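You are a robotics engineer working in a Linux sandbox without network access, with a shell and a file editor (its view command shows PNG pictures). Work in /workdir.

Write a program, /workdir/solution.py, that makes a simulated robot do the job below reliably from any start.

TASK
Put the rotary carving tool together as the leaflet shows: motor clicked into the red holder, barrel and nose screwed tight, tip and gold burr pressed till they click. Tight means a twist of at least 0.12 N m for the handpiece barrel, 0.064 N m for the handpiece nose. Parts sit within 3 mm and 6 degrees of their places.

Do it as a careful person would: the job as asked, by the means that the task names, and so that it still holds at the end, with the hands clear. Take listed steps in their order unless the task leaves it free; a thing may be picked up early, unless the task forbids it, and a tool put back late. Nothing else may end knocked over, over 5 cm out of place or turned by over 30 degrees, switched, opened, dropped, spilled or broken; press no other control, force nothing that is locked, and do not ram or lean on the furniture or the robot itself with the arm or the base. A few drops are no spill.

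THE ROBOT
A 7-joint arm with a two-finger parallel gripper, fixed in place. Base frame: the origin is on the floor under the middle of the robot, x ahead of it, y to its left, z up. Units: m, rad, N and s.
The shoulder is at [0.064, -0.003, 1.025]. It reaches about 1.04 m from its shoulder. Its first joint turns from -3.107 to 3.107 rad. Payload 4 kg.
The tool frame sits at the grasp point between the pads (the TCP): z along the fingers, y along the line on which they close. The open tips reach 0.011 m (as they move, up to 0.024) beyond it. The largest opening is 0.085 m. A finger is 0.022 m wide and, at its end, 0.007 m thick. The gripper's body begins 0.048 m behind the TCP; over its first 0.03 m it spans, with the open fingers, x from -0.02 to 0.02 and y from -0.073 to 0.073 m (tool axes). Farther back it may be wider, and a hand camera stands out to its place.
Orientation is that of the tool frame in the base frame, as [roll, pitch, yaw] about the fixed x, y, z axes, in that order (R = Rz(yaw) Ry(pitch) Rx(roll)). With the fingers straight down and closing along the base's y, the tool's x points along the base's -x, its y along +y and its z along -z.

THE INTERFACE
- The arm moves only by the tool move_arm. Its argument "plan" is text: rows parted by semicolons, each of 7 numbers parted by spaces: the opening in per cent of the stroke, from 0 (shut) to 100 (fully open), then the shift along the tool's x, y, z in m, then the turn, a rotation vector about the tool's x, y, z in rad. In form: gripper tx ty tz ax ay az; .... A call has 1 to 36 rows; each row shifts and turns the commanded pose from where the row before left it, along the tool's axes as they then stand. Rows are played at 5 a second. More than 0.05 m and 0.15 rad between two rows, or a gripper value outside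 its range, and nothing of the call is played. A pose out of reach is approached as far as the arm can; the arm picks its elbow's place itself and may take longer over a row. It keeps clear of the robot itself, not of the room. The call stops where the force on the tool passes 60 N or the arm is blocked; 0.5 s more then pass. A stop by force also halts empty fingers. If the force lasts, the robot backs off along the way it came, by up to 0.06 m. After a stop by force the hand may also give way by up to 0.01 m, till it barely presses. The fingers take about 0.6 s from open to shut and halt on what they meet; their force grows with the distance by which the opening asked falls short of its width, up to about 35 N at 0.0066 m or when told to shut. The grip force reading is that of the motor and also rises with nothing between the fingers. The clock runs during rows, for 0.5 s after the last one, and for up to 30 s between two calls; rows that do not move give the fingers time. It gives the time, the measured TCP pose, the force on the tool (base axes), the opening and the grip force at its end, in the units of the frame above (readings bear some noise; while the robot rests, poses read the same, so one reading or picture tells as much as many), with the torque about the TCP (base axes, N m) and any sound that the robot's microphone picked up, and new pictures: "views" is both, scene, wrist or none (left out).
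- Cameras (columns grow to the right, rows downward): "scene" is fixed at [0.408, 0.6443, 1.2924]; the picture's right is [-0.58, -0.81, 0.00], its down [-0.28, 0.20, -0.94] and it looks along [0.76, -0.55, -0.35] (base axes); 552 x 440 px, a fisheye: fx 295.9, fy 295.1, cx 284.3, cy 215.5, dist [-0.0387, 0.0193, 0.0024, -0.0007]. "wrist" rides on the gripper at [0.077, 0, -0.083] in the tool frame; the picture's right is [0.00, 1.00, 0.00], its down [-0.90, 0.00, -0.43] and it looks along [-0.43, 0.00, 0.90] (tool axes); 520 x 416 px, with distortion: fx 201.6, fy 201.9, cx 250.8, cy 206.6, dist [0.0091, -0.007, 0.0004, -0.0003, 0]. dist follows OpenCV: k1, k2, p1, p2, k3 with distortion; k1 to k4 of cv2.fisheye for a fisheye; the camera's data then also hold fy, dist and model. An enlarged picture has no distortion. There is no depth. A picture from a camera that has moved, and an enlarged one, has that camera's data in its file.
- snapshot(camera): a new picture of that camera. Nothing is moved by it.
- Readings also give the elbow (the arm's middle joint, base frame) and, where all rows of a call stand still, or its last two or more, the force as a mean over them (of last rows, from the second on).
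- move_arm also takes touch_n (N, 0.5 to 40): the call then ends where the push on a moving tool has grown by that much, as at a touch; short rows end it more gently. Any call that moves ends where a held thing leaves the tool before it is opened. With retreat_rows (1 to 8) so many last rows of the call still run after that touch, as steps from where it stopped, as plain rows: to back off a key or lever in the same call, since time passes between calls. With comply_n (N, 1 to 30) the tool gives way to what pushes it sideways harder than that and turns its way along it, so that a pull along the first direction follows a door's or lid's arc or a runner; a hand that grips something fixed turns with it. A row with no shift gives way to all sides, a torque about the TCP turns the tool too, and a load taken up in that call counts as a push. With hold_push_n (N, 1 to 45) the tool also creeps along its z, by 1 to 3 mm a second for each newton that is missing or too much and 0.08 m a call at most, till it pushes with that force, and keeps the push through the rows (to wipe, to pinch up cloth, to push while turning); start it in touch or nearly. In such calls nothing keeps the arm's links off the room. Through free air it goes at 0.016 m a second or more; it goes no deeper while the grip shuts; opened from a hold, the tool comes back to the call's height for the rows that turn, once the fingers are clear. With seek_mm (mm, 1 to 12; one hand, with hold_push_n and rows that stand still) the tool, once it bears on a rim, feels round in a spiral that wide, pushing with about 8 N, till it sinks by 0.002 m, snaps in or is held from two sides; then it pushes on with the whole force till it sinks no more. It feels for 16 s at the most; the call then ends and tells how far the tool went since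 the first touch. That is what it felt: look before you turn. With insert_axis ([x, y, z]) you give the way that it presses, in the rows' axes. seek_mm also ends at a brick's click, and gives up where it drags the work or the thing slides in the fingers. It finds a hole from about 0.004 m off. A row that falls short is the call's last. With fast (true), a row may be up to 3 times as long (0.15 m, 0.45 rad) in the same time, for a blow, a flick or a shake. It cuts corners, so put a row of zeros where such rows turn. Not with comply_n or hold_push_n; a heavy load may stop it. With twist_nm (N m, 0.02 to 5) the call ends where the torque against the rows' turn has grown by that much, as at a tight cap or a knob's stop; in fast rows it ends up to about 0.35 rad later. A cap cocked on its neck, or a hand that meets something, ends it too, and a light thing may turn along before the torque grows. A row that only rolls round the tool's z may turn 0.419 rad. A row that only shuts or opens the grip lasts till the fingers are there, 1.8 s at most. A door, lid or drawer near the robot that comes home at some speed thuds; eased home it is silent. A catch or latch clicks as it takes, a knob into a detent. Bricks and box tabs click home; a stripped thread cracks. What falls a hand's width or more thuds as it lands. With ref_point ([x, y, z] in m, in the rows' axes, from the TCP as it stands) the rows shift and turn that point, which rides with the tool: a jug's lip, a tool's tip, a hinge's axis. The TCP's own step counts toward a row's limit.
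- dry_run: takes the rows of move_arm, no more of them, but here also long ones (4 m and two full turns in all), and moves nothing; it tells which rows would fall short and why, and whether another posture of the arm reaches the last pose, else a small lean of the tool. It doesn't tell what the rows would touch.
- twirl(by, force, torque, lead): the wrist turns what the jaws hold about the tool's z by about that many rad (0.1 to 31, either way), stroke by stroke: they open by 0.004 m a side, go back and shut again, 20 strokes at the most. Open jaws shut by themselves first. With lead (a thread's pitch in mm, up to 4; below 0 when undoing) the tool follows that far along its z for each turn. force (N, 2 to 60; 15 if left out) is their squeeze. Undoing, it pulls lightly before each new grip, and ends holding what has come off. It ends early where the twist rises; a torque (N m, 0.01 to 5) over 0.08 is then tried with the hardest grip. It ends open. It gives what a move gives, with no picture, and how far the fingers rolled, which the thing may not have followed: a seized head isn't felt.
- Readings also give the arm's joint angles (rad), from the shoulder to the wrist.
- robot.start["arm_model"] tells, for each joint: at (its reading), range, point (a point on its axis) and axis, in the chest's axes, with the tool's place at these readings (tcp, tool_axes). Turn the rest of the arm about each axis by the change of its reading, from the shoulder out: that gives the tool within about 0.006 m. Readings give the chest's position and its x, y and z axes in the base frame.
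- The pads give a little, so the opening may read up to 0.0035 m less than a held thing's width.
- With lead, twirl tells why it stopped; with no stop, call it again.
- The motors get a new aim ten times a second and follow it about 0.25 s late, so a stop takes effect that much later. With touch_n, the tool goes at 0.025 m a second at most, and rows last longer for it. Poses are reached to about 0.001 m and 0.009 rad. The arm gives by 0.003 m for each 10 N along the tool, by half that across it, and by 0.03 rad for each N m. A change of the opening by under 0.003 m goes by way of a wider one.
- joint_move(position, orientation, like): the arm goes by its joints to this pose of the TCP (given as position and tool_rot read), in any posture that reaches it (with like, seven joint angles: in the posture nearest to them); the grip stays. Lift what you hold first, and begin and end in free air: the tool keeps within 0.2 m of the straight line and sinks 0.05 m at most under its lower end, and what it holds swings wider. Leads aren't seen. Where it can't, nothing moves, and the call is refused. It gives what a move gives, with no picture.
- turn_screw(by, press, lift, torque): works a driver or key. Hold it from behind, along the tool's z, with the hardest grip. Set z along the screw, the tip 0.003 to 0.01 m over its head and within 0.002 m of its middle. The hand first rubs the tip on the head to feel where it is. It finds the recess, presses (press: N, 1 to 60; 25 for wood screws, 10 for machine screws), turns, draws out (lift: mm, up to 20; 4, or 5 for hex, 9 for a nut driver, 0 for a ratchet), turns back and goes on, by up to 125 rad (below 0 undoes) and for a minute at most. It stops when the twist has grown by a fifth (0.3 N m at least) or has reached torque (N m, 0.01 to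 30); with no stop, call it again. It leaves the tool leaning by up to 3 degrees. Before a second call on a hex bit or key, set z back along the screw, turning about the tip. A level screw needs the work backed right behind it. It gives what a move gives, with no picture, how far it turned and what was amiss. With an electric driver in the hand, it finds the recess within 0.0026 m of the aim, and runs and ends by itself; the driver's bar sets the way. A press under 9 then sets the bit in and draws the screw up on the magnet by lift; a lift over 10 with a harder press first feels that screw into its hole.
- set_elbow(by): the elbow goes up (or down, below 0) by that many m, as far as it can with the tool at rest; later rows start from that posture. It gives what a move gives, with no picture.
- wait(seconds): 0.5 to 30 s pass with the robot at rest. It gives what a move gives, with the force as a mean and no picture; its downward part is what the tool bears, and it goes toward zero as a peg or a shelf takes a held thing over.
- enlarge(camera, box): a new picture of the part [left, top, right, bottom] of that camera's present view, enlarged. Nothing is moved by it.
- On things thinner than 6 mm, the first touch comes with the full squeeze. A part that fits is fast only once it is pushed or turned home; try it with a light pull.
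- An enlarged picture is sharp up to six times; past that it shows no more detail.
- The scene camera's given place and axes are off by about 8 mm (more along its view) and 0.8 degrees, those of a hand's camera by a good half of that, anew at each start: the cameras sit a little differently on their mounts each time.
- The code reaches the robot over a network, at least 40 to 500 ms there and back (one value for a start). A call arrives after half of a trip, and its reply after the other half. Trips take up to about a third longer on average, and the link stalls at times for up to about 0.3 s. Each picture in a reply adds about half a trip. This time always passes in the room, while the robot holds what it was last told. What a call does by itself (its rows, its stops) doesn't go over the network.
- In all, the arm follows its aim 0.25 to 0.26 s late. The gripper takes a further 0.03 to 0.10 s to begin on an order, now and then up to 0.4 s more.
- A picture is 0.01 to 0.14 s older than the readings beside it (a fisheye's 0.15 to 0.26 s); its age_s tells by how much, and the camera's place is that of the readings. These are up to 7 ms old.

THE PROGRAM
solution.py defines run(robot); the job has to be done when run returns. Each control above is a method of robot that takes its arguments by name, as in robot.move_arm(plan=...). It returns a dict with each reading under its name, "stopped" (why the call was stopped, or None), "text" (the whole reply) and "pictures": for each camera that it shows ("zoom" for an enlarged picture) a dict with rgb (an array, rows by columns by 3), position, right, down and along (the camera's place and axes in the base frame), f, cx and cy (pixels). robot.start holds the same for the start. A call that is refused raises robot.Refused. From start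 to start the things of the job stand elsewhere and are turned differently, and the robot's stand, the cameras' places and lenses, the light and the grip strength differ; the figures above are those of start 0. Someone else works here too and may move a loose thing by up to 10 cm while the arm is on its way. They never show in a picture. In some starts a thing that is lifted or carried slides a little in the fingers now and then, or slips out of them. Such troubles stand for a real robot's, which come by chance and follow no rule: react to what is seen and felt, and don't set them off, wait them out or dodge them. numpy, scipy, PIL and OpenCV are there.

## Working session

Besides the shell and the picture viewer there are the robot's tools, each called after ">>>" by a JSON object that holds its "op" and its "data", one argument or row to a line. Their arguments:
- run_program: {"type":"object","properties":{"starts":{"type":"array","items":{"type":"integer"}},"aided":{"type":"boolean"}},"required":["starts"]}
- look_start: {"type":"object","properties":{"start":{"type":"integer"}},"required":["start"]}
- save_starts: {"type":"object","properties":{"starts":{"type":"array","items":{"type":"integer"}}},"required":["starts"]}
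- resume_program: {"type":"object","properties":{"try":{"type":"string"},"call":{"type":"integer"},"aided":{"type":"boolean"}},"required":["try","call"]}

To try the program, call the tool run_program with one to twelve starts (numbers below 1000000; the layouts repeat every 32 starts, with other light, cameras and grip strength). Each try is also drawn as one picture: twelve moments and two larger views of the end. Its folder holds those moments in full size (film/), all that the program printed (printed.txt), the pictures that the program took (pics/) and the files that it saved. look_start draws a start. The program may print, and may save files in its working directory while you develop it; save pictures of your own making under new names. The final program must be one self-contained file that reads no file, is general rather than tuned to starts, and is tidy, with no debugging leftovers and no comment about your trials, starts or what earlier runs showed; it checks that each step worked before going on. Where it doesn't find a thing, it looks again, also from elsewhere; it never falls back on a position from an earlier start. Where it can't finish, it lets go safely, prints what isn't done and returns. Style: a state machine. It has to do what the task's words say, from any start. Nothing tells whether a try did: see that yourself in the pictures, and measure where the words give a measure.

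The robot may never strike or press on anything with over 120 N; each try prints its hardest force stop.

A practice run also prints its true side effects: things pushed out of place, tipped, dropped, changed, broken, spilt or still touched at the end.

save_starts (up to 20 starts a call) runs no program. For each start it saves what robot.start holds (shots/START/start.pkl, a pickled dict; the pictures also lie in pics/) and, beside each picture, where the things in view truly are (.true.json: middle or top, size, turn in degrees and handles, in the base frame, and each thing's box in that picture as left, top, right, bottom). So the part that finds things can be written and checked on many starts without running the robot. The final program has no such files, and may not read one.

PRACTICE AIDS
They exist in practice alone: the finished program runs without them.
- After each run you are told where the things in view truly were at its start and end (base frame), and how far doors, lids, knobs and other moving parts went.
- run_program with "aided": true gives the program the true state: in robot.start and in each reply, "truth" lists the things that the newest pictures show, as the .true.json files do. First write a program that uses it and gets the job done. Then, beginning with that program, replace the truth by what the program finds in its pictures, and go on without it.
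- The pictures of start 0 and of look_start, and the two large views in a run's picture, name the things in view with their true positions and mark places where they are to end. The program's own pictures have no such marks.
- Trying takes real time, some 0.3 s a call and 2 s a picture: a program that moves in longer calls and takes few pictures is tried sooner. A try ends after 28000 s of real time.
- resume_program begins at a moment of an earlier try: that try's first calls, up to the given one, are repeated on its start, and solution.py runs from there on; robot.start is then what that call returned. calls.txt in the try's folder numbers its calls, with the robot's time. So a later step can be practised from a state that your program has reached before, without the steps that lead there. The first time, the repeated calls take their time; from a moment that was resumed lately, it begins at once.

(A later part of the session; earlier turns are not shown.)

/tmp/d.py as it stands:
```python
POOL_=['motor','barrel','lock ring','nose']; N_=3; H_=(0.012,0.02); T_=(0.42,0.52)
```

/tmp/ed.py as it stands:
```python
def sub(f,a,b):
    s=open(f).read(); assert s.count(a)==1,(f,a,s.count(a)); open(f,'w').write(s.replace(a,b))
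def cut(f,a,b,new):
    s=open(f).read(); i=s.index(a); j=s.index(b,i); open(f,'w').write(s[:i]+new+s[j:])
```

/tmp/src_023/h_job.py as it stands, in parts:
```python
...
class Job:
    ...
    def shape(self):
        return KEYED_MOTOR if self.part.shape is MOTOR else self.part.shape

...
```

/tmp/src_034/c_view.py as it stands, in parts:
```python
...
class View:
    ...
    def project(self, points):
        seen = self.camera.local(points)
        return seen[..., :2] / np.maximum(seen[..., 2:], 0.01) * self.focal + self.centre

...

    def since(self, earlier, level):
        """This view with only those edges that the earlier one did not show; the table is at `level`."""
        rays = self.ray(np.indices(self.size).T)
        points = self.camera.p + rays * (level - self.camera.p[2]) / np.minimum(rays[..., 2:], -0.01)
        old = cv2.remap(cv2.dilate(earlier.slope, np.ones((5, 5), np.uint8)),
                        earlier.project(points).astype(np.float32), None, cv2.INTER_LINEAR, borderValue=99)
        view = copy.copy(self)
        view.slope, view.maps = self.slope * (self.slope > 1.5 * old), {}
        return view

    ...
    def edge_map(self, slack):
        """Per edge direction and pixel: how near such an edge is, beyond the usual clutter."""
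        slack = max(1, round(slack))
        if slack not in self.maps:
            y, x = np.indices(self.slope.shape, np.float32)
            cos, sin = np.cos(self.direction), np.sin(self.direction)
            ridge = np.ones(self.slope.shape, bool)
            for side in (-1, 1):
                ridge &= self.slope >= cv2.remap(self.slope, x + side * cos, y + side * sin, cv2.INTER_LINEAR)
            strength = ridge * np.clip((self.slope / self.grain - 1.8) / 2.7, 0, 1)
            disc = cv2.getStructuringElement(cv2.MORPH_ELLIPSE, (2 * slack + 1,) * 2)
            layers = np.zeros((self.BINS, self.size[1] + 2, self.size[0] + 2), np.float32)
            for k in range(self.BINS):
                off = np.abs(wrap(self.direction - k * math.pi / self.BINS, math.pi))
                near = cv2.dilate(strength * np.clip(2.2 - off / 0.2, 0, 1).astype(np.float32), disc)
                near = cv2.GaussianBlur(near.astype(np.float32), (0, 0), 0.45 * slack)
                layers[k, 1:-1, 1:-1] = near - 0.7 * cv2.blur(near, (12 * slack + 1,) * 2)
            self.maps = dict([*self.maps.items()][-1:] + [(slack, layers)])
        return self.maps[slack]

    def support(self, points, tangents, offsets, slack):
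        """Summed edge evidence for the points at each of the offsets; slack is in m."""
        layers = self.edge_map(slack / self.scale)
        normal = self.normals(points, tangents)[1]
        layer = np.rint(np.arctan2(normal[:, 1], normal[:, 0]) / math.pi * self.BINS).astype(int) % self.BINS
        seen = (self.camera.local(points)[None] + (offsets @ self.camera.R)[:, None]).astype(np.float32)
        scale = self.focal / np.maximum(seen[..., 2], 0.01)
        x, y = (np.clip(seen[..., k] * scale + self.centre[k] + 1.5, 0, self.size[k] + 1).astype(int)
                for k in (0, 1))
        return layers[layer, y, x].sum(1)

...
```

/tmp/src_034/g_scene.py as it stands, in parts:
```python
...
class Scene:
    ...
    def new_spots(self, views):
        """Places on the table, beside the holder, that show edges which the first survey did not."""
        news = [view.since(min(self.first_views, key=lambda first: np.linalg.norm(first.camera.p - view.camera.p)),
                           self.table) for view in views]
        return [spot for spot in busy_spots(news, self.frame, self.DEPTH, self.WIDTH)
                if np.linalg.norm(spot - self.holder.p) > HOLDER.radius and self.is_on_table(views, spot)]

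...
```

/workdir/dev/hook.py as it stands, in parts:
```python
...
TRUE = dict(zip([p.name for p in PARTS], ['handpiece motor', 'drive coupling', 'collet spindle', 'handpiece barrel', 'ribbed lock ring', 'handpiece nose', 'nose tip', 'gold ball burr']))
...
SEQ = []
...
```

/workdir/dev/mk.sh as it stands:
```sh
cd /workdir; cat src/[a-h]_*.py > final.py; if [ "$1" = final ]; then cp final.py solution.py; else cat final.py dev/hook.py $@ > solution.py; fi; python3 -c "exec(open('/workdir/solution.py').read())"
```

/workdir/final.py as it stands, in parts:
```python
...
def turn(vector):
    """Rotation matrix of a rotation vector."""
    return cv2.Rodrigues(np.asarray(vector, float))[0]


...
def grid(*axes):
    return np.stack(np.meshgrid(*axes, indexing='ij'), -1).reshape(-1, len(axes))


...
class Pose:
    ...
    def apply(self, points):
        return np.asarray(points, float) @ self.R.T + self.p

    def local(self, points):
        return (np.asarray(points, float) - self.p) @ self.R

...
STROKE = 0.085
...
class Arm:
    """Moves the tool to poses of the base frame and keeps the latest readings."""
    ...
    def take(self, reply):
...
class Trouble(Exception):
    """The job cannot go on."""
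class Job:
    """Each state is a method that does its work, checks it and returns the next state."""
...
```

>>> {"op": "run_program", "data": {
  "starts": [104,105,106,107,108,109,110,111,112,113,114,115],
  "aided": true
}}

```text
start 104: the simulator could not run this start; take another

start 105: the simulator could not run this start; take another

start 106: the simulator could not run this start; take another

start 107: the simulator could not run this start; take another

start 108: the simulator could not run this start; take another

start 109: the simulator could not run this start; take another

start 110: the simulator could not run this start; take another

start 111: the simulator could not run this start; take another

start 112: the simulator could not run this start; take another

start 113: the simulator could not run this start; take another

start 114: the program did not end by itself; ended at 64 s after 37 calls; force stops 0; side effects: none; picture: runs/038_start114/film.png
truly, at the start (base frame, m): drive coupling middle [0.498, -0.049, 0.75], turned 4.0 degrees; collet spindle middle [0.683, -0.044, 0.789], turned -125.0 degrees; ribbed lock ring middle [0.44, 0.144, 0.755], turned -93.0 degrees; handpiece motor middle [0.497, 0.029, 0.779], turned 72.0 degrees; handpiece barrel middle [0.404, 0.195, 0.764], turned 164.0 degrees; handpiece nose middle [0.508, -0.098, 0.765], turned 6.0 degrees; nose tip middle [0.71, 0.128, 0.745], turned 58.0 degrees; black plug middle [0.65, -0.44, 0.747], turned -90.0 degrees; blue plug middle [0.736, -0.31, 0.747], turned -90.0 degrees; burr block middle [0.66, -0.076, 0.75], turned -125.0 degrees
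truly, at the end (base frame, m): drive coupling middle [0.498, -0.049, 0.75], turned 4.0 degrees; collet spindle middle [0.683, -0.044, 0.789], turned -125.0 degrees; ribbed lock ring middle [0.44, 0.144, 0.755], turned -93.0 degrees; handpiece motor middle [0.497, 0.029, 0.779], turned 72.0 degrees; handpiece barrel middle [0.404, 0.195, 0.764], turned 164.0 degrees; handpiece nose middle [0.508, -0.098, 0.765], turned 6.0 degrees; nose tip middle [0.71, 0.128, 0.745], turned 58.0 degrees; gold ball burr middle [0.637, -0.109, 0.77], turned -125.0 degrees; blue taper burr middle [0.66, -0.076, 0.771], turned -125.0 degrees; burr block middle [0.66, -0.076, 0.75], turned -125.0 degrees; carving tool leaflet middle [0.879, 0.048, 0.873], turned -94.0 degrees

start 115: the simulator could not run this start; take another
```

```bash
cd /workdir; ls runs | tail -5; cat runs/038_start114/printed.txt | tail; tail -5 runs/038_start114/calls.txt | cut -c1-200; free -m; cat /sys/fs/cgroup/memory.max /sys/fs/cgroup/memory.peak /sys/fs/cgroup/memory.events 2>&1; dmesg 2>&1 | tail -5; uptime; ps aux --sort=-rss | head -5 | cut -c1-200
```

```text
038_start111
038_start112
038_start113
038_start114
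038_start115
33 62.8 s enlarge
34 63.0 s enlarge
35 63.2 s enlarge
36 63.4 s enlarge
37 63.6 s enlarge
               total        used        free      shared  buff/cache   available
Mem:            3987         320        3730          13         121        3667
Swap:              0           0           0
cat: /sys/fs/cgroup/memory.max: No such file or directory
cat: /sys/fs/cgroup/memory.peak: No such file or directory
cat: /sys/fs/cgroup/memory.events: No such file or directory
bash: line 167: dmesg: command not found
 05:34:16 up 10:30,  0 users,  load average: 20.01, 21.13, 12.37
USER       PID %CPU %MEM    VSZ   RSS TTY      STAT START   TIME COMMAND
root         1  0.6  0.3  73928 14848 ?        S<Ll Dec21   3:55 /process_api --firecracker-init --addr 0.0.0.0:2024 --max-ws-buffer-size 32768 --block-local-connections --log-vsock-port 5002 --contro
agent     7349  0.0  0.1   7112  4232 ?        R    05:34   0:00 ps aux --sort=-rss
agent     7351  0.0  0.0   7696  3344 ?        S    05:34   0:00 cut -c1-200
```

```bash
cd /workdir && python3 - <<'E'
exec(open('/tmp/ed.py').read())
f='src/c_view.py'
cut(f,'''    def since(self''','''        view = copy.copy(self)''','''    def since(self, earlier, plane):
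        """This view with only those edges that the earlier one did not show on the plane of a pose."""
        corners = plane.apply(grid([-0.1, 0.1], [-0.1, 0.1], [0]))
        mapping = cv2.getPerspectiveTransform(*(np.float32(view.project(corners)) for view in (earlier, self)))
        old = cv2.warpPerspective(cv2.dilate(earlier.slope, np.ones((5, 5), np.uint8)), mapping,
                                  self.slope.shape[::-1], borderValue=99)
''')
sub(f,'''"""Per edge direction and pixel: how near such an edge is, beyond the usual clutter."""''','''"""Per edge direction and pixel: how near such an edge is beyond the usual clutter, in per cent."""''')
sub(f,"self.size[0] + 2), np.float32)","self.size[0] + 2), np.int8)")
sub(f,"layers[k, 1:-1, 1:-1] = near - 0.7 * cv2.blur(near, (12 * slack + 1,) * 2)","layers[k, 1:-1, 1:-1] = np.rint(100 * near - 70 * cv2.blur(near, (12 * slack + 1,) * 2))")
sub(f,"""        seen = (self.camera.local(points)[None] + (offsets @ self.camera.R)[:, None]).astype(np.float32)
        scale = self.focal / np.maximum(seen[..., 2], 0.01)
        x, y = (np.clip(seen[..., k] * scale + self.centre[k] + 1.5, 0, self.size[k] + 1).astype(int)
                for k in (0, 1))
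        return layers[layer, y, x].sum(1)""","""        seen = np.float32(self.camera.local(points)).T[:, None] + np.float32(offsets @ self.camera.R).T[..., None]
        scale = float(self.focal) / np.maximum(seen[2], 0.01)
        x, y = (np.int32(np.clip(seen[k] * scale + float(self.centre[k] + 1.5), 0, float(self.size[k] + 1)))
                for k in (0, 1))
        return layers[layer, y, x].sum(1) / 100""")
f='src/g_scene.py'
sub(f,"""        news = [view.since(min(self.first_views, key=lambda first: np.linalg.norm(first.camera.p - view.camera.p)),
                           self.table) for view in views]
""","""        news = []
        for view in views:
            nearest = min(self.first_views, key=lambda first: np.linalg.norm(first.camera.p - view.camera.p))
            news.append(view.since(nearest, self.frame))
""")
E
python3 dev/mem.py; python3 -c "import numpy; print(numpy.__version__)"
```

```text
import peak 79 MB now 80 cpu 0.9
load peak 106 MB now 106 cpu 0.9
calib peak 195 MB now 128 cpu 4.5
[array([1448,  769]), array([1399,  767])]
views peak 218 MB now 218 cpu 5.1
0.5304676258992805
update peak 285 MB now 277 cpu 31.9
{'gold burr': array([ 659.58, -190.35,  744.  ]), 'nose': array([485.46, 127.41, 740.  ]), 'motor': array([498.96,  66.33, 740.  ]), 'coupling': array([560.34, -23.27, 740.  ]), 'tip': array([766.29,  44.65, 740.  ]), 'barrel': array([612.62,  59.8 , 740.  ]), 'lock ring': array([523.03,  17.58, 740.  ]), 'spindle': array([ 687.33, -115.17,  751.  ])}
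0.0
update2 peak 332 MB now 332 cpu 48.5
[[ 0.478  0.034  0.74 ]
 [ 0.655 -0.014  0.74 ]
 [ 0.692 -0.118  0.74 ]]
spots peak 333 MB now 333 cpu 48.8
[0.482 0.033 0.754] 0.5724380165289257
loose peak 333 MB now 216 cpu 58.6
2.3.5
```

```bash
cd /workdir && sh dev/mk.sh; rm -rf runs/038_*
```

```text
(no output)
```

>>> {"op": "run_program", "data": {
  "starts": [104,105,106,107,108,109,110,111],
  "aided": true
}}

```text
start 104: the program ran to its end; ended at 634 s after 277 calls; force stops 0; side effects: none; picture: runs/039_start104/film.png
truly, at the start (base frame, m): drive coupling middle [0.504, -0.02, 0.75], turned -163.0 degrees; collet spindle middle [0.73, -0.132, 0.789], turned -111.0 degrees; ribbed lock ring middle [0.574, -0.158, 0.755], turned -25.0 degrees; handpiece motor middle [0.662, 0.1, 0.779], turned 103.0 degrees; handpiece barrel middle [0.754, -0.004, 0.764], turned 178.0 degrees; handpiece nose middle [0.546, -0.007, 0.765], turned -31.0 degrees; nose tip middle [0.584, 0.101, 0.745], turned -41.0 degrees; gold ball burr middle [0.702, -0.207, 0.77], turned -111.0 degrees
truly, at the end (base frame, m): collet spindle middle [0.63, -0.02, 0.871], turned -112.0 degrees; ribbed lock ring middle [0.63, -0.02, 0.839], turned -26.0 degrees; handpiece motor middle [0.63, -0.02, 0.792], turned 88.0 degrees; handpiece barrel middle [0.63, -0.02, 0.838], turned -176.0 degrees; handpiece nose middle [0.63, -0.02, 0.879], turned -30.0 degrees; nose tip middle [0.63, -0.02, 0.905], turned -40.0 degrees; gold ball burr middle [0.63, -0.02, 0.915], turned -112.0 degrees; blue taper burr middle [0.716, -0.169, 0.771], turned -111.0 degrees; carving tool leaflet middle [0.894, -0.025, 0.873], turned -93.0 degrees; burr block middle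 [0.716, -0.169, 0.75], turned -111.0 degrees
The carving tool is put together.
|motor * pre. |coupling *. |spindle *. |barrel gra lif car ali SLID3.5 ins scr. |lock ring *. |nose * scr. |tip * pre. |gold burr * pre. fin cpu 64

start 105: the program ran to its end; ended at 766 s after 316 calls; force stops 0; side effects: none; picture: runs/039_start105/film.png
truly, at the start (base frame, m): drive coupling middle [0.635, -0.235, 0.75], turned 108.0 degrees; collet spindle middle [0.637, -0.1, 0.789], turned -80.0 degrees; ribbed lock ring middle [0.441, -0.24, 0.755], turned 63.0 degrees; handpiece motor middle [0.67, 0.137, 0.779], turned 26.0 degrees; handpiece barrel middle [0.492, -0.052, 0.764], turned 89.0 degrees; handpiece nose middle [0.49, 0.149, 0.765], turned 103.0 degrees; nose tip middle [0.698, 0.081, 0.745], turned 177.0 degrees; gold ball burr middle [0.651, -0.178, 0.77], turned -80.0 degrees; burr block middle [0.644, -0.139, 0.75], turned -80.0 degrees
truly, at the end (base frame, m): collet spindle middle [0.58, -0.02, 0.871], turned -81.0 degrees; ribbed lock ring middle [0.58, -0.02, 0.839], turned 64.0 degrees; handpiece motor middle [0.58, -0.02, 0.792], turned 28.0 degrees; handpiece barrel middle [0.58, -0.02, 0.838], turned 95.0 degrees; handpiece nose middle [0.58, -0.02, 0.879], turned 105.0 degrees; nose tip middle [0.58, -0.02, 0.905], turned 178.0 degrees; gold ball burr middle [0.58, -0.02, 0.915], turned -79.0 degrees; blue taper burr middle [0.644, -0.139, 0.771], turned -80.0 degrees; burr block middle [0.644, -0.139, 0.75], turned -80.0 degrees; carving tool leaflet middle [0.891, -0.034, 0.873], turned -94.0 degrees
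The carving tool is put together.
|motor * pre. |coupling gra sur |coupling *. |spindle *. |barrel * scr. |lock ring *. |nose * scr. |tip * pre. |gold burr * pre. fin cpu 88

start 106: the program ran to its end; ended at 645 s after 282 calls; force stops 0; side effects: none; picture: runs/039_start106/film.png
truly, at the start (base frame, m): drive coupling middle [0.662, -0.154, 0.75], turned -84.0 degrees; collet spindle middle [0.791, -0.122, 0.789], turned -90.0 degrees; ribbed lock ring middle [0.526, -0.162, 0.755], turned 105.0 degrees; handpiece motor middle [0.59, -0.099, 0.779], turned -27.0 degrees; handpiece barrel middle [0.58, 0.11, 0.764], turned -28.0 degrees; handpiece nose middle [0.513, 0.093, 0.765], turned -169.0 degrees; nose tip middle [0.701, 0.067, 0.745], turned -55.0 degrees; gold ball burr middle [0.791, -0.202, 0.77], turned -90.0 degrees; blue taper burr middle [0.791, -0.162, 0.771], turned -90.0 degrees; burr block middle [0.791, -0.162, 0.75], turned -90.0 degrees
truly, at the end (base frame, m): collet spindle middle [0.68, -0.07, 0.871], turned -89.0 degrees; ribbed lock ring middle [0.68, -0.07, 0.839], turned 105.0 degrees; handpiece motor middle [0.68, -0.07, 0.792], turned -32.0 degrees; handpiece barrel middle [0.68, -0.07, 0.838], turned -25.0 degrees; handpiece nose middle [0.68, -0.07, 0.879], turned -165.0 degrees; nose tip middle [0.68, -0.07, 0.905], turned -66.0 degrees; gold ball burr middle [0.68, -0.07, 0.915], turned -90.0 degrees; blue taper burr middle [0.792, -0.161, 0.771], turned -90.0 degrees; burr block middle [0.792, -0.161, 0.75], turned -90.0 degrees; carving tool leaflet middle [0.968, -0.076, 0.873], turned -96.0 degrees
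The carving tool is put together.
|motor * pre. |coupling *. |spindle *. |barrel gra lif car ali SLID3.8 ins scr. |lock ring *. |nose * scr. |tip * pre. |gold burr * pre. fin cpu 60

start 107: the program ran to its end; ended at 720 s after 321 calls; force stops 0; side effects: none; picture: runs/039_start107/film.png
truly, at the start (base frame, m): drive coupling middle [0.587, 0.039, 0.75], turned -41.0 degrees; ribbed lock ring middle [0.53, -0.061, 0.755], turned -63.0 degrees; handpiece motor middle [0.61, 0.101, 0.779], turned 53.0 degrees; handpiece barrel middle [0.517, 0.194, 0.764], turned 172.0 degrees; handpiece nose middle [0.581, 0.193, 0.765], turned -69.0 degrees; nose tip middle [0.636, 0.019, 0.745], turned 111.0 degrees
truly, at the end (base frame, m): collet spindle middle [0.68, 0.03, 0.871], turned -87.0 degrees; ribbed lock ring middle [0.68, 0.03, 0.839], turned -65.0 degrees; handpiece motor middle [0.68, 0.03, 0.792], turned 28.0 degrees; handpiece barrel middle [0.68, 0.03, 0.838], turned 170.0 degrees; handpiece nose middle [0.68, 0.03, 0.879], turned -71.0 degrees; nose tip middle [0.68, 0.03, 0.905], turned 108.0 degrees; gold ball burr middle [0.68, 0.03, 0.915], turned -87.0 degrees; burr block middle [0.765, 0.003, 0.75], turned -87.0 degrees; carving tool leaflet middle [0.93, 0.023, 0.873], turned -92.0 degrees
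The carving tool is put together.
|tip gra lif car set |motor * pre. |coupling *. |spindle *. |barrel * scr. |lock ring *. |nose * scr. |tip * pre. |gold burr * pre. fin cpu 89

start 108: the program ran to its end; ended at 781 s after 331 calls; force stops 0; side effects: none; picture: runs/039_start108/film.png
truly, at the start (base frame, m): drive coupling middle [0.732, -0.008, 0.75], turned -143.0 degrees; collet spindle middle [0.616, -0.105, 0.789], turned -57.0 degrees; ribbed lock ring middle [0.438, 0.001, 0.755], turned 36.0 degrees; handpiece motor middle [0.523, 0.059, 0.779], turned -68.0 degrees; handpiece barrel middle [0.422, 0.15, 0.764], turned -1.0 degrees; handpiece nose middle [0.593, 0.083, 0.765], turned 62.0 degrees; nose tip middle [0.439, -0.136, 0.745], turned -91.0 degrees
truly, at the end (base frame, m): collet spindle middle [0.58, -0.02, 0.871], turned -59.0 degrees; ribbed lock ring middle [0.58, -0.02, 0.839], turned 34.0 degrees; handpiece motor middle [0.58, -0.02, 0.792], turned -91.0 degrees; handpiece barrel middle [0.58, -0.02, 0.838], turned 2.0 degrees; handpiece nose middle [0.58, -0.02, 0.879], turned 54.0 degrees; nose tip middle [0.58, -0.02, 0.905], turned -91.0 degrees; gold ball burr middle [0.58, -0.02, 0.915], turned -57.0 degrees; blue taper burr middle [0.639, -0.139, 0.771], turned -57.0 degrees; burr block middle [0.639, -0.139, 0.75], turned -57.0 degrees; carving tool leaflet middle [0.866, -0.025, 0.873], turned -91.0 degrees
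The carving tool is put together.
|motor * pre. |coupling *. |spindle *. |barrel * scr. |lock ring *. |nose gra sur |nose * scr. |tip * pre. |gold burr * pre. fin cpu 82

start 109: the program ran to its end; ended at 674 s after 308 calls; force stops 0; side effects: none; picture: runs/039_start109/film.png
truly, at the start (base frame, m): drive coupling middle [0.628, 0.146, 0.75], turned -129.0 degrees; collet spindle middle [0.677, -0.104, 0.789], turned -69.0 degrees; ribbed lock ring middle [0.473, -0.013, 0.755], turned -1.0 degrees; handpiece motor middle [0.549, -0.222, 0.779], turned -149.0 degrees; handpiece barrel middle [0.717, -0.01, 0.764], turned -21.0 degrees; handpiece nose middle [0.553, 0.179, 0.765], turned -105.0 degrees; nose tip middle [0.486, -0.09, 0.745], turned 25.0 degrees
truly, at the end (base frame, m): collet spindle middle [0.58, -0.02, 0.871], turned -68.0 degrees; ribbed lock ring middle [0.58, -0.02, 0.839], turned -1.0 degrees; handpiece motor middle [0.58, -0.02, 0.792], turned -152.0 degrees; handpiece barrel middle [0.58, -0.02, 0.838], turned -11.0 degrees; handpiece nose middle [0.58, -0.02, 0.879], turned -101.0 degrees; nose tip middle [0.58, -0.02, 0.905], turned 25.0 degrees; gold ball burr middle [0.58, -0.02, 0.915], turned -70.0 degrees; blue taper burr middle [0.692, -0.141, 0.771], turned -69.0 degrees; burr block middle [0.692, -0.141, 0.75], turned -69.0 degrees; carving tool leaflet middle [0.897, -0.036, 0.873], turned -88.0 degrees
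The carving tool is put together.
|motor * pre. |coupling *. |spindle *. |barrel * scr. |lock ring *. |nose gra sur |nose * scr. |tip * pre. |gold burr * pre. fin cpu 77

start 110: the program ran to its end; ended at 758 s after 281 calls; force stops 0; side effects: none; picture: runs/039_start110/film.png
truly, at the start (base frame, m): drive coupling middle [0.672, -0.17, 0.75], turned -166.0 degrees; collet spindle middle [0.814, -0.079, 0.789], turned -117.0 degrees; ribbed lock ring middle [0.784, 0.02, 0.755], turned 140.0 degrees; handpiece motor middle [0.854, 0.004, 0.779], turned -159.0 degrees; handpiece barrel middle [0.51, 0.015, 0.764], turned -123.0 degrees; handpiece nose middle [0.625, -0.135, 0.765], turned 27.0 degrees
truly, at the end (base frame, m): collet spindle middle [0.68, -0.02, 0.871], turned -120.0 degrees; ribbed lock ring middle [0.68, -0.02, 0.839], turned 144.0 degrees; handpiece motor middle [0.68, -0.02, 0.792], turned 148.0 degrees; handpiece barrel middle [0.68, -0.02, 0.838], turned -117.0 degrees; handpiece nose middle [0.68, -0.02, 0.879], turned 30.0 degrees; nose tip middle [0.68, -0.02, 0.905], turned -109.0 degrees; gold ball burr middle [0.68, -0.02, 0.915], turned -119.0 degrees; blue taper burr middle [0.795, -0.115, 0.771], turned -117.0 degrees; burr block middle [0.795, -0.115, 0.75], turned -117.0 degrees; carving tool leaflet middle [0.989, 0.001, 0.873], turned -91.0 degrees
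The carving tool is put together.
|motor * pre. ins pre. |coupling *. |spindle *. |barrel * scr. |lock ring *. |nose * scr. |tip * pre. |gold burr * pre. fin cpu 59

start 111: the program ran to its end; ended at 669 s after 307 calls; force stops 0; side effects: none; picture: runs/039_start111/film.png
truly, at the start (base frame, m): drive coupling middle [0.73, 0.027, 0.75], turned -56.0 degrees; collet spindle middle [0.672, -0.051, 0.789], turned -94.0 degrees; ribbed lock ring middle [0.666, 0.021, 0.755], turned 141.0 degrees; handpiece motor middle [0.581, 0.016, 0.779], turned -75.0 degrees; handpiece barrel middle [0.746, 0.111, 0.764], turned -18.0 degrees; handpiece nose middle [0.52, -0.05, 0.765], turned -77.0 degrees; nose tip middle [0.455, 0.023, 0.745], turned -121.0 degrees; blue taper burr middle [0.669, -0.091, 0.771], turned -94.0 degrees; burr block middle [0.669, -0.091, 0.75], turned -94.0 degrees
truly, at the end (base frame, m): collet spindle middle [0.58, 0.081, 0.871], turned -95.0 degrees; ribbed lock ring middle [0.58, 0.08, 0.839], turned 142.0 degrees; handpiece motor middle [0.58, 0.08, 0.792], turned -92.0 degrees; handpiece barrel middle [0.58, 0.08, 0.838], turned -12.0 degrees; handpiece nose middle [0.58, 0.08, 0.879], turned -71.0 degrees; nose tip middle [0.58, 0.08, 0.905], turned -112.0 degrees; gold ball burr middle [0.58, 0.081, 0.915], turned -95.0 degrees; blue taper burr middle [0.67, -0.09, 0.771], turned -94.0 degrees; burr block middle [0.67, -0.09, 0.75], turned -94.0 degrees; carving tool leaflet middle [0.898, 0.088, 0.873], turned -96.0 degrees
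The carving tool is put together.
|motor * SEEK pre. |coupling *. |spindle *. |barrel * scr. |lock ring *. |nose * scr. |tip * SEEK pre. |gold burr * pre. fin cpu 63
```

```bash
cd /workdir && cat > dev/drop2.py <<'E'
# let go at a random point of the carry
DONE = set(); RNG = []; PLAN = {}
_pl2 = Arm.play
def _play2(self, steps, **o):
    j = NOW['job']
    if NOW['state'] == 'carry' and j.part.name in POOL_ and j.part not in DONE and j.held:
        if not RNG: RNG.append(np.random.default_rng(int(abs(j.eye.mount.p[1]) * 1e9) % 100000))
        k = PLAN.setdefault(j.part, int(RNG[0].integers(0, 13)))
        if k < len(steps):
            DONE.add(j.part)
            percent = 100 * (j.part.width + 0.005) / STROKE
            for row in steps: self.aim = self.aim @ turn(row[3:])
            rows = [(0 if i < k else percent, *row) for i, row in enumerate(steps)] + [(percent, 0, 0, 0, 0, 0, 0)] * 3
            self.take(self.robot.move_arm(plan='; '.join(' '.join('%.5f' % v for v in r) for r in rows[:36])))
            SEQ.append('DROP%d' % (1e3 * (self.tool.apply(j.held.p)[2] - j.scene.table)))
            _pl2(self, [[0] * 6] * 5)
            return False
        PLAN[j.part] -= len(steps)
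    return _pl2(self, steps, **o)
Arm.play = _play2
_hu = Job.hunt
SAID = set()
def _hunt(self):
    t = NOW['truth'].get(TRUE[self.part.name])
    if t and self.part in DONE and self.part not in SAID: SAID.add(self.part); SEQ.append('(%d %s)' % (t['tilt'], np.int32(np.round((np.array(t['centre']) - self.scene.holder.p) * 1e3))))
    if t and t['centre'][2] < 0.6: raise Trouble('FLOOR')
    if self.tries[self.part, 'find the part'] > 4: raise Trouble('NOT FOUND')
    return _hu(self)
Job.hunt = _hunt
E
echo "POOL_=['coupling','spindle','barrel','lock ring','nose','tip','gold burr']" > /tmp/d.py; sh dev/mk.sh /tmp/d.py dev/drop2.py
```

```text
(no output)
```

>>> {"op": "run_program", "data": {
  "starts": [112,113,114,115,116,117,118],
  "aided": true
}}

```text
start 112: the program ran to its end; ended at 600 s after 207 calls; force stops 0; side effects: none; picture: runs/040_start112/film.png
truly, at the start (base frame, m): collet spindle middle [0.595, 0.008, 0.789], turned -93.0 degrees; ribbed lock ring middle [0.795, 0.134, 0.755], turned 5.0 degrees; handpiece motor middle [0.535, 0.109, 0.779], turned 9.0 degrees; handpiece barrel middle [0.568, 0.216, 0.764], turned -94.0 degrees; handpiece nose middle [0.726, 0.148, 0.765], turned -105.0 degrees; gold ball burr middle [0.59, -0.072, 0.77], turned -93.0 degrees
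truly, at the end (base frame, m): drive coupling middle [0.591, 0.033, 0.746], turned -92.0 degrees; collet spindle middle [0.595, 0.008, 0.789], turned -93.0 degrees; ribbed lock ring middle [0.795, 0.134, 0.755], turned 5.0 degrees; handpiece motor middle [0.63, 0.13, 0.792], turned 29.0 degrees; handpiece barrel middle [0.568, 0.216, 0.764], turned -94.0 degrees; handpiece nose middle [0.726, 0.148, 0.765], turned -105.0 degrees; nose tip middle [0.768, -0.011, 0.745], turned -3.0 degrees; gold ball burr middle [0.59, -0.072, 0.77], turned -93.0 degrees; blue taper burr middle [0.592, -0.032, 0.771], turned -93.0 degrees; burr block middle [0.592, -0.032, 0.75], turned -93.0 degrees; carving tool leaflet middle [0.96, 0.146, 0.873], turned -91.0 degrees
Stopped: could not find room for the fingers (coupling). Not done: coupling, spindle, barrel, lock ring, nose, tip, gold burr
|motor * pre. |coupling gra lif car DROP102 LOST sur (90 [-39 -97   6]) HUNT |coupling~ sur HUNT |coupling~ sur HUNT |coupling~ sur HUNT |coupling~ cpu 272

start 113: the program ran to its end; ended at 240 s after 114 calls; force stops 0; side effects: hp coupling on the floor; picture: runs/040_start113/film.png
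truly, at the start (base frame, m): drive coupling middle [0.461, 0.222, 0.75], turned -140.0 degrees; collet spindle middle [0.759, 0.133, 0.789], turned -35.0 degrees; ribbed lock ring middle [0.7, 0.083, 0.755], turned 85.0 degrees; handpiece motor middle [0.51, 0.203, 0.779], turned -4.0 degrees; handpiece barrel middle [0.587, 0.059, 0.764], turned -65.0 degrees; handpiece nose middle [0.692, -0.019, 0.765], turned -36.0 degrees; nose tip middle [0.64, 0.338, 0.745], turned -134.0 degrees; gold ball burr middle [0.825, 0.087, 0.77], turned -35.0 degrees
truly, at the end (base frame, m): collet spindle middle [0.759, 0.133, 0.789], turned -35.0 degrees; ribbed lock ring middle [0.7, 0.083, 0.755], turned 85.0 degrees; handpiece motor middle [0.601, 0.148, 0.792], turned 14.0 degrees; handpiece barrel middle [0.587, 0.059, 0.764], turned -65.0 degrees; handpiece nose middle [0.692, -0.019, 0.765], turned -36.0 degrees; nose tip middle [0.64, 0.338, 0.745], turned -134.0 degrees; gold ball burr middle [0.825, 0.087, 0.77], turned -35.0 degrees; blue taper burr middle [0.792, 0.11, 0.771], turned -35.0 degrees; burr block middle [0.792, 0.11, 0.75], turned -35.0 degrees; carving tool leaflet middle [0.827, 0.366, 0.873], turned -38.0 degrees
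Stopped: FLOOR. Not done: coupling, spindle, barrel, lock ring, nose, tip, gold burr
|motor * pre. |coupling gra lif car DROP102 LOST sur (90 [-114    5 -734]) cpu 64

start 114: the program ran to its end; ended at 1634 s after 714 calls; force stops 0; side effects: none; picture: runs/040_start114/film.png
truly, at the start (base frame, m): drive coupling middle [0.498, -0.049, 0.75], turned 4.0 degrees; collet spindle middle [0.683, -0.044, 0.789], turned -125.0 degrees; ribbed lock ring middle [0.44, 0.144, 0.755], turned -93.0 degrees; handpiece motor middle [0.497, 0.029, 0.779], turned 72.0 degrees; handpiece barrel middle [0.404, 0.195, 0.764], turned 164.0 degrees; handpiece nose middle [0.508, -0.098, 0.765], turned 6.0 degrees; nose tip middle [0.71, 0.128, 0.745], turned 58.0 degrees; black plug middle [0.65, -0.44, 0.747], turned -90.0 degrees; blue plug middle [0.736, -0.31, 0.747], turned -90.0 degrees; burr block middle [0.66, -0.076, 0.75], turned -125.0 degrees
truly, at the end (base frame, m): collet spindle middle [0.58, 0.03, 0.871], turned 2.0 degrees; ribbed lock ring middle [0.58, 0.03, 0.839], turned 99.0 degrees; handpiece motor middle [0.58, 0.03, 0.792], turned 28.0 degrees; handpiece barrel middle [0.58, 0.03, 0.838], turned 59.0 degrees; handpiece nose middle [0.58, 0.03, 0.879], turned 16.0 degrees; nose tip middle [0.58, 0.03, 0.905], turned 85.0 degrees; gold ball burr middle [0.618, -0.018, 0.743], turned 153.0 degrees; blue taper burr middle [0.659, -0.077, 0.771], turned -125.0 degrees; burr block middle [0.66, -0.076, 0.75], turned -125.0 degrees; carving tool leaflet middle [0.879, 0.048, 0.873], turned -94.0 degrees
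Stopped: could not find room for the fingers (gold burr). Not done: gold burr
|motor * pre. |coupling gra lif car DROP102 LOST sur (0 [-65 -61  10]) |coupling *. |spindle gra lif car DROP111 LOST sur (94 [75 24  6]) HUNT |spindle~ * rel INSP ver |barrel gra lif car DROP179 LOST sur (96 [-96 115  12]) HUNT |barrel~ * rel INSP ver ins scr. |lock ring gra lif car DROP179 LOST sur (90 [-56 170  14]) HUNT |lock ring~ gra lif car set |lock ring~ gra sur HUNT |lock ring~ * rel INSP ver |nose gra lif car DROP182 LOST sur (0 [ -73 -126   25]) |nose * scr. |tip gra lif car DROP186 LOST sur (0 [135 170   5]) |tip * pre. |gold burr gra lif car DROP184 LOST sur (86 [ 38 -48   3]) HUNT |gold burr~ sur HUNT |gold burr~ sur HUNT |gold burr~ sur HUNT |gold burr~ cpu 360

start 115: the program ran to its end; ended at 831 s after 324 calls; force stops 0; side effects: hp ring on the floor; picture: runs/040_start115/film.png
truly, at the start (base frame, m): drive coupling middle [0.56, 0.167, 0.75], turned 32.0 degrees; collet spindle middle [0.855, -0.009, 0.789], turned -91.0 degrees; ribbed lock ring middle [0.547, 0.082, 0.755], turned 151.0 degrees; handpiece motor middle [0.597, -0.073, 0.779], turned -145.0 degrees; handpiece barrel middle [0.773, -0.027, 0.764], turned 28.0 degrees; handpiece nose middle [0.57, -0.13, 0.765], turned 69.0 degrees; nose tip middle [0.521, 0.139, 0.745], turned -33.0 degrees
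truly, at the end (base frame, m): collet spindle middle [0.68, -0.02, 0.871], turned 41.0 degrees; handpiece motor middle [0.68, -0.02, 0.792], turned -152.0 degrees; handpiece barrel middle [0.68, -0.02, 0.838], turned 24.0 degrees; handpiece nose middle [0.57, -0.13, 0.765], turned 69.0 degrees; nose tip middle [0.521, 0.139, 0.745], turned -33.0 degrees; gold ball burr middle [0.853, -0.089, 0.77], turned -91.0 degrees; blue taper burr middle [0.854, -0.049, 0.771], turned -91.0 degrees; burr block middle [0.854, -0.049, 0.75], turned -91.0 degrees; carving tool leaflet middle [1.011, -0.013, 0.873], turned -87.0 degrees
Stopped: FLOOR. Not done: lock ring, nose, tip, gold burr
|motor * pre. |coupling gra lif car DROP100 LOST sur (0 [-119  186   10]) |coupling *. |spindle gra lif car DROP112 LOST sur (94 [-123  -42    6]) HUNT |spindle~ * SEEK rel INSP ver |barrel gra lif car DROP181 LOST sur (0 [90 -7 24]) |barrel * scr. |lock ring gra lif car DROP181 LOST sur (90 [-414  309 -726]) cpu 171

start 116: the program ran to its end; ended at 1618 s after 686 calls; force stops 0; side effects: none; picture: runs/040_start116/film.png
truly, at the start (base frame, m): drive coupling middle [0.477, 0.127, 0.75], turned -127.0 degrees; collet spindle middle [0.679, 0.056, 0.789], turned -95.0 degrees; ribbed lock ring middle [0.434, 0.118, 0.755], turned 130.0 degrees; handpiece motor middle [0.479, 0.202, 0.779], turned 127.0 degrees; handpiece barrel middle [0.591, 0.28, 0.764], turned 147.0 degrees; handpiece nose middle [0.422, 0.224, 0.765], turned 52.0 degrees; nose tip middle [0.479, 0.288, 0.745], turned 136.0 degrees; gold ball burr middle [0.673, -0.024, 0.77], turned -95.0 degrees; blue taper burr middle [0.676, 0.016, 0.771], turned -95.0 degrees; burr block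 middle [0.676, 0.016, 0.75], turned -95.0 degrees; carving tool leaflet middle [0.861, 0.119, 0.873], turned -82.0 degrees; blue plug middle [0.736, -0.21, 0.747], turned -90.0 degrees
truly, at the end (base frame, m): collet spindle middle [0.58, 0.13, 0.871], turned 43.0 degrees; ribbed lock ring middle [0.58, 0.13, 0.839], turned 127.0 degrees; handpiece motor middle [0.58, 0.13, 0.792], turned 148.0 degrees; handpiece barrel middle [0.58, 0.13, 0.838], turned 141.0 degrees; handpiece nose middle [0.58, 0.13, 0.879], turned 57.0 degrees; nose tip middle [0.409, 0.132, 0.747], turned -136.0 degrees; gold ball burr middle [0.673, -0.024, 0.77], turned -95.0 degrees; blue taper burr middle [0.676, 0.016, 0.771], turned -95.0 degrees; burr block middle [0.676, 0.016, 0.75], turned -95.0 degrees; carving tool leaflet middle [0.861, 0.119, 0.873], turned -82.0 degrees
Stopped: could not get the part in (tip). Not done: tip, gold burr
|motor * pre. |coupling gra lif car DROP98 LOST sur (0 [-102   -3   10]) |coupling *. |spindle gra lif car DROP113 LOST sur (73 [ 35 -30  15]) HUNT |spindle~ gra lif car set |spindle~ * rel INSP ver |barrel gra lif car DROP99 LOST sur (0 [ 13 150  24]) |barrel * scr. |lock ring gra lif car DROP181 LOST sur (0 [-152  -13   15]) |lock ring *. |nose gra lif car DROP181 LOST sur (0 [-159   93   25]) |nose * scr. |tip gra lif car DROP184 LOST sur (90 [119  88   7]) HUNT |tip~ * SEEK dra ali ins SEEK dra ali ins SEEK dra set |tip~ * SEEK dra ali ins SEEK dra ali ins SEEK dra set |tip~ * SEEK dra ali ins SEEK dra ali ins SEEK dra cpu 291

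start 117: the program ran to its end; ended at 1928 s after 692 calls; force stops 0; side effects: none; picture: runs/040_start117/film.png
truly, at the start (base frame, m): drive coupling middle [0.593, 0.235, 0.75], turned 104.0 degrees; collet spindle middle [0.632, -0.02, 0.789], turned -66.0 degrees; ribbed lock ring middle [0.617, 0.173, 0.755], turned 6.0 degrees; handpiece motor middle [0.788, 0.161, 0.779], turned -169.0 degrees; handpiece barrel middle [0.67, 0.172, 0.764], turned 110.0 degrees; handpiece nose middle [0.823, -0.009, 0.765], turned 107.0 degrees; nose tip middle [0.747, 0.054, 0.745], turned 145.0 degrees; gold ball burr middle [0.664, -0.093, 0.77], turned -66.0 degrees; blue taper burr middle [0.648, -0.057, 0.771], turned -66.0 degrees; burr block middle [0.648, -0.057, 0.75], turned -66.0 degrees
truly, at the end (base frame, m): collet spindle middle [0.68, 0.08, 0.871], turned -59.0 degrees; ribbed lock ring middle [0.68, 0.08, 0.839], turned -2.0 degrees; handpiece motor middle [0.68, 0.08, 0.792], turned 150.0 degrees; handpiece barrel middle [0.68, 0.08, 0.838], turned 153.0 degrees; handpiece nose middle [0.68, 0.08, 0.882], turned 112.0 degrees; gold ball burr middle [0.664, -0.093, 0.77], turned -66.0 degrees; blue taper burr middle [0.648, -0.057, 0.771], turned -66.0 degrees; burr block middle [0.648, -0.057, 0.75], turned -66.0 degrees; carving tool leaflet middle [0.974, 0.065, 0.873], turned -85.0 degrees
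Stopped: NOT FOUND. Not done: nose, tip, gold burr
|motor * pre. |coupling gra lif car DROP102 LOST sur (0 [-87 155  10]) |coupling gra sur |coupling *. |spindle gra lif car DROP113 LOST sur (94 [-92 -21   6]) HUNT |spindle~ * rel INSP ver |barrel gra lif car DROP99 LOST sur (96 [-45  63  12]) HUNT |lock ring gra lif car set |barrel~ gra lif car set |barrel~ * rel INSP ver ins scr. |lock ring gra lif car DROP100 LOST sur (0 [-172    1   15]) |lock ring *. |nose gra lif car DROP181 LOST sur (0 [  0   0 142]) HUNT HUNT HUNT sur HUNT HUNT HUNT sur HUNT HUNT HUNT sur HUNT HUNT HUNT sur cpu 479

start 118: the program ran to its end; ended at 1484 s after 656 calls; force stops 0; side effects: none; picture: runs/040_start118/film.png
truly, at the start (base frame, m): drive coupling middle [0.623, 0.038, 0.75], turned 106.0 degrees; collet spindle middle [0.809, -0.029, 0.789], turned -106.0 degrees; ribbed lock ring middle [0.622, -0.192, 0.755], turned 124.0 degrees; handpiece motor middle [0.769, 0.05, 0.779], turned 7.0 degrees; handpiece barrel middle [0.498, -0.085, 0.764], turned -97.0 degrees; handpiece nose middle [0.628, -0.122, 0.765], turned 59.0 degrees; nose tip middle [0.554, 0.174, 0.745], turned 89.0 degrees; gold ball burr middle [0.787, -0.106, 0.77], turned -106.0 degrees; blue taper burr middle [0.798, -0.068, 0.771], turned -106.0 degrees; burr block middle [0.798, -0.068, 0.75], turned -106.0 degrees
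truly, at the end (base frame, m): collet spindle middle [0.68, -0.019, 0.871], turned -170.0 degrees; ribbed lock ring middle [0.68, -0.019, 0.839], turned 86.0 degrees; handpiece motor middle [0.68, -0.02, 0.792], turned -32.0 degrees; handpiece barrel middle [0.68, -0.02, 0.838], turned -91.0 degrees; handpiece nose middle [0.68, -0.02, 0.879], turned 40.0 degrees; nose tip middle [0.68, -0.02, 0.905], turned 87.0 degrees; gold ball burr middle [0.68, -0.019, 0.915], turned 7.0 degrees; blue taper burr middle [0.799, -0.068, 0.771], turned -106.0 degrees; burr block middle [0.799, -0.068, 0.75], turned -106.0 degrees; carving tool leaflet middle [0.987, -0.021, 0.873], turned -92.0 degrees
The carving tool is put together.
|motor * pre. |coupling gra lif car DROP100 LOST sur (0 [-61  54  10]) |coupling *. |spindle gra lif car DROP100 LOST sur (113 [171 -22  18]) HUNT |spindle~ gra lif car set |spindle~ * rel INSP ver |barrel gra lif car DROP96 LOST sur (0 [-181  -67   24]) |barrel * scr. |lock ring gra lif car DROP180 LOST sur (90 [ -57 -194   14]) HUNT |lock ring~ * rel INSP ver |nose gra sur |nose gra lif car DROP101 LOST sur (0 [ -31 -171   25]) |nose * scr. |tip gra lif car DROP181 LOST sur (0 [-126  194    5]) |tip * pre. |gold burr gra lif car DROP183 LOST sur (86 [ 44 -88   3]) HUNT |gold burr~ gra lif car ali SLID1.6 ins SEEK rel INSP ver fin cpu 293
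```

```bash
cd /workdir; cat dev/hunt.py; python3 dev/hunt.py 040_start112 040_start114 040_start116; grep -A40 "^HUNT tip" runs/040_start116/log.txt | cut -c1-210 | grep -v play | head -34
```

```text
exec(open('/workdir/dev/lib.py').read())
ims=[]
for run in sys.argv[1:]:
    D=load(run); ids=[i for i,e in enumerate(D['log']) if e['state']=='hunt'][-3:]
    ims+=[bright(mkview(D,i).rgb) for i in ids[::2]]
tile(ims,4,sc=.7)
HUNT tip t=1165 tool [ 577.2  130.  1049.6] j [-0.    0.51 -0.52  1.25  0.37  1.35  2.23] elb 1.39 w 0.0852 table 0.7400
      fit_fallen 83 score 0.46 col 1.00 tilt 90 z 7.5 err [ 1.39 -0.66  0.55] 90 cpu 2
      fit_fallen 83 score 0.50 col 1.00 tilt 91 z 6.7 err [ 0.48 -0.06 -0.39] 90 cpu 6
      fit_standing 83 score 0.33 col 1.00 tilt 0 z -0.0 err [ 2.49  0.05 -2.  ] 90 cpu 0
      fit_standing 83 score 0.16 col 1.00 tilt 0 z 14.0 err [-3.83 -2.95 12.  ] 90 cpu 0
      fit_standing 83 score 0.14 col 1.00 tilt 0 z 20.0 err [-0.91  8.42 18.  ] 90 cpu 0
HUNT tip t=1203 tool [638.  214.1 950.1] j [ 0.1   0.9  -0.67  0.91  0.5   1.46  2.52] elb 1.29 w 0.0852 table 0.7400
MAKE_ROOM tip t=1203 tool [638.  214.1 950.1] j [ 0.1   0.9  -0.67  0.91  0.5   1.46  2.52] elb 1.29 w 0.0852 table 0.7400
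APPROACH tip t=1203 tool [638.  214.1 950.1] j [ 0.1   0.9  -0.67  0.91  0.5   1.46  2.52] elb 1.29 w 0.0852 table 0.7400
      fit 86 TIP moved(tool) [ 0.24 -0.05 -0.  ] tilt [ 49.26 -29.26] rel holder [117.11  89.11   7.55] score 0.40 | true err [ 2.2  -1.37  0.55] tilt 90 dyaw 0.6
GRASP tip t=1221 tool [708.1 214.4 869.7] j [ 0.31  1.08 -0.01  0.64  0.01  1.42 -0.76] elb 1.23 w 0.0308 table 0.7400 stance [ 7.   -0.   17.95] lean 0.00 0.031 True
      fit 87 TIP moved(tool) [-0.29  0.33 -0.  ] tilt [ 48.95 -29.79] rel holder [116.74  89.06   7.55] score 0.43 | true err [ 1.81 -1.46  0.55] tilt 90 dyaw -1.0
      fit 88 TIP moved(tool) [ 0.1   0.05 -0.  ] tilt [ 42.44 -38.5 ] rel holder [116.89  89.92   7.55] score 0.36 | true err [ 1.39 -1.37  0.56] tilt 90 dyaw -10.1
LIFT tip t=1234 tool [708.9 211.8 765.4] j [ 0.31  1.18  0.01  0.76 -0.01  1.2  -0.85] elb 1.19 w 0.0140 table 0.7400
CARRY tip t=1237 tool [709.4 212.2 789.9] j [ 0.31  1.15  0.01  0.74 -0.02  1.25 -0.85] elb 1.20 w 0.0140 table 0.7400
      hang True [570.6  145.52 936.06] axis [ 0.61 -0.79 -0.  ] j [ 0.28  0.6   0.01  1.34 -0.01  1.2  -0.98] 
ALIGN tip t=1248 tool [571.1 144.2 934.7] j [ 1.27  1.19  0.65  1.65  1.    1.19 -2.34] elb 1.18 w 0.0140 table 0.7400
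      fit 89 TIP moved(tool) [ 0.04  0.3  -0.05] tilt [ 2.86 -0.37] rel holder [  0.08  -1.05 180.29] score 0.37 | true err [-0.88 -0.    2.29] tilt 169 dyaw 21.6
      fit 89 TIP moved(tool) [-0.06  0.22  0.49] tilt [-0.49  3.9 ] rel holder [  0.55  -1.59 180.09] score 0.38 | true err [-0.69 -0.17  2.08] tilt 169 dyaw 22.5
      fit 89 TIP moved(tool) [-0.44 -0.02  0.36] tilt [-1.22  2.22] rel holder [  1.2   -2.37 178.96] score 0.39 | true err [-0.12 -1.1   0.96] tilt 169 dyaw 22.4
      HELD 89 tip moved [ 0.09  0.3  -0.49] turned [ 0.2  -2.06 -2.02] score 0.37 true slide [-1.99 -1.    0.24] tilt 169
INSERT tip t=1258 tool [570.4 145.6 926.4] j [ 1.28  1.24  0.66  1.63  0.99  1.21 -2.4 ] elb 1.16 w 0.0140 table 0.7400
DRAW_OUT tip t=1270 tool [571.  146.8 920.1] j [ 1.28  1.26  0.66  1.6   0.97  1.22 -2.4 ] elb 1.15 w 0.0140 table 0.7400
ALIGN tip t=1272 tool [570.9 146.4 929.2] j [ 1.28  1.24  0.67  1.61  0.98  1.22 -2.39] elb 1.16 w 0.0140 table 0.7400
      fit 90 TIP moved(tool) [ 0.01  0.24 -0.03] tilt [1.23 0.04] rel holder [  0.67   1.37 175.41] score 0.37 | true err [-0.43  0.45  1.41] tilt 171 dyaw 21.9
      fit 90 TIP moved(tool) [ 0.09 -0.03 -0.36] tilt [ 1.26 -3.05] rel holder [  0.69   1.81 175.44] score 0.38 | true err [-0.41  0.62  1.43] tilt 171 dyaw 21.5
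      fit 90 TIP moved(tool) [-0.3  -0.13  0.39] tilt [ 0.89 -3.45] rel holder [  0.93   1.57 175.12] score 0.38 | true err [-0.2   0.35  1.12] tilt 171 dyaw 21.5
      HELD 90 tip moved [ 0.04 -0.26 -0.25] turned [ 0.09 -1.04 -1.79] score 0.37 true slide [-1.35 -0.69  0.41] tilt 171
INSERT tip t=1276 tool [569.6 144.7 926.5] j [ 1.29  1.25  0.67  1.63  0.98  1.21 -2.42] elb 1.15 w 0.0140 table 0.7400
DRAW_OUT tip t=1293 tool [572.9 146.1 924.3] j [ 1.28  1.26  0.68  1.6   0.97  1.22 -2.42] elb 1.15 w 0.0140 table 0.7400
ALIGN tip t=1295 tool [572.8 146.  927.8] j [ 1.28  1.26  0.68  1.61  0.97  1.22 -2.41] elb 1.15 w 0.0140 table 0.7400
      fit 91 TIP moved(tool) [-0.07  0.22  0.38] tilt [0.41 0.19] rel holder [  2.77   0.94 174.26] score 0.39 | true err [-0.4   1.04  2.27] tilt 173 dyaw 22.9
      fit 91 TIP moved(tool) [-0.07  0.03  0.28] tilt [ 0.55 -0.79] rel holder [  2.86   1.13 174.24] score 0.38 | true err [-0.3   1.14  2.24] tilt 173 dyaw 22.8
      fit 91 TIP moved(tool) [-0.2  -0.04  0.24] tilt [-1.65  4.89] rel holder [  3.49  -0.6  173.36] score 0.35 | true err [ 0.14 -0.09  1.34] tilt 173 dyaw 23.6
```

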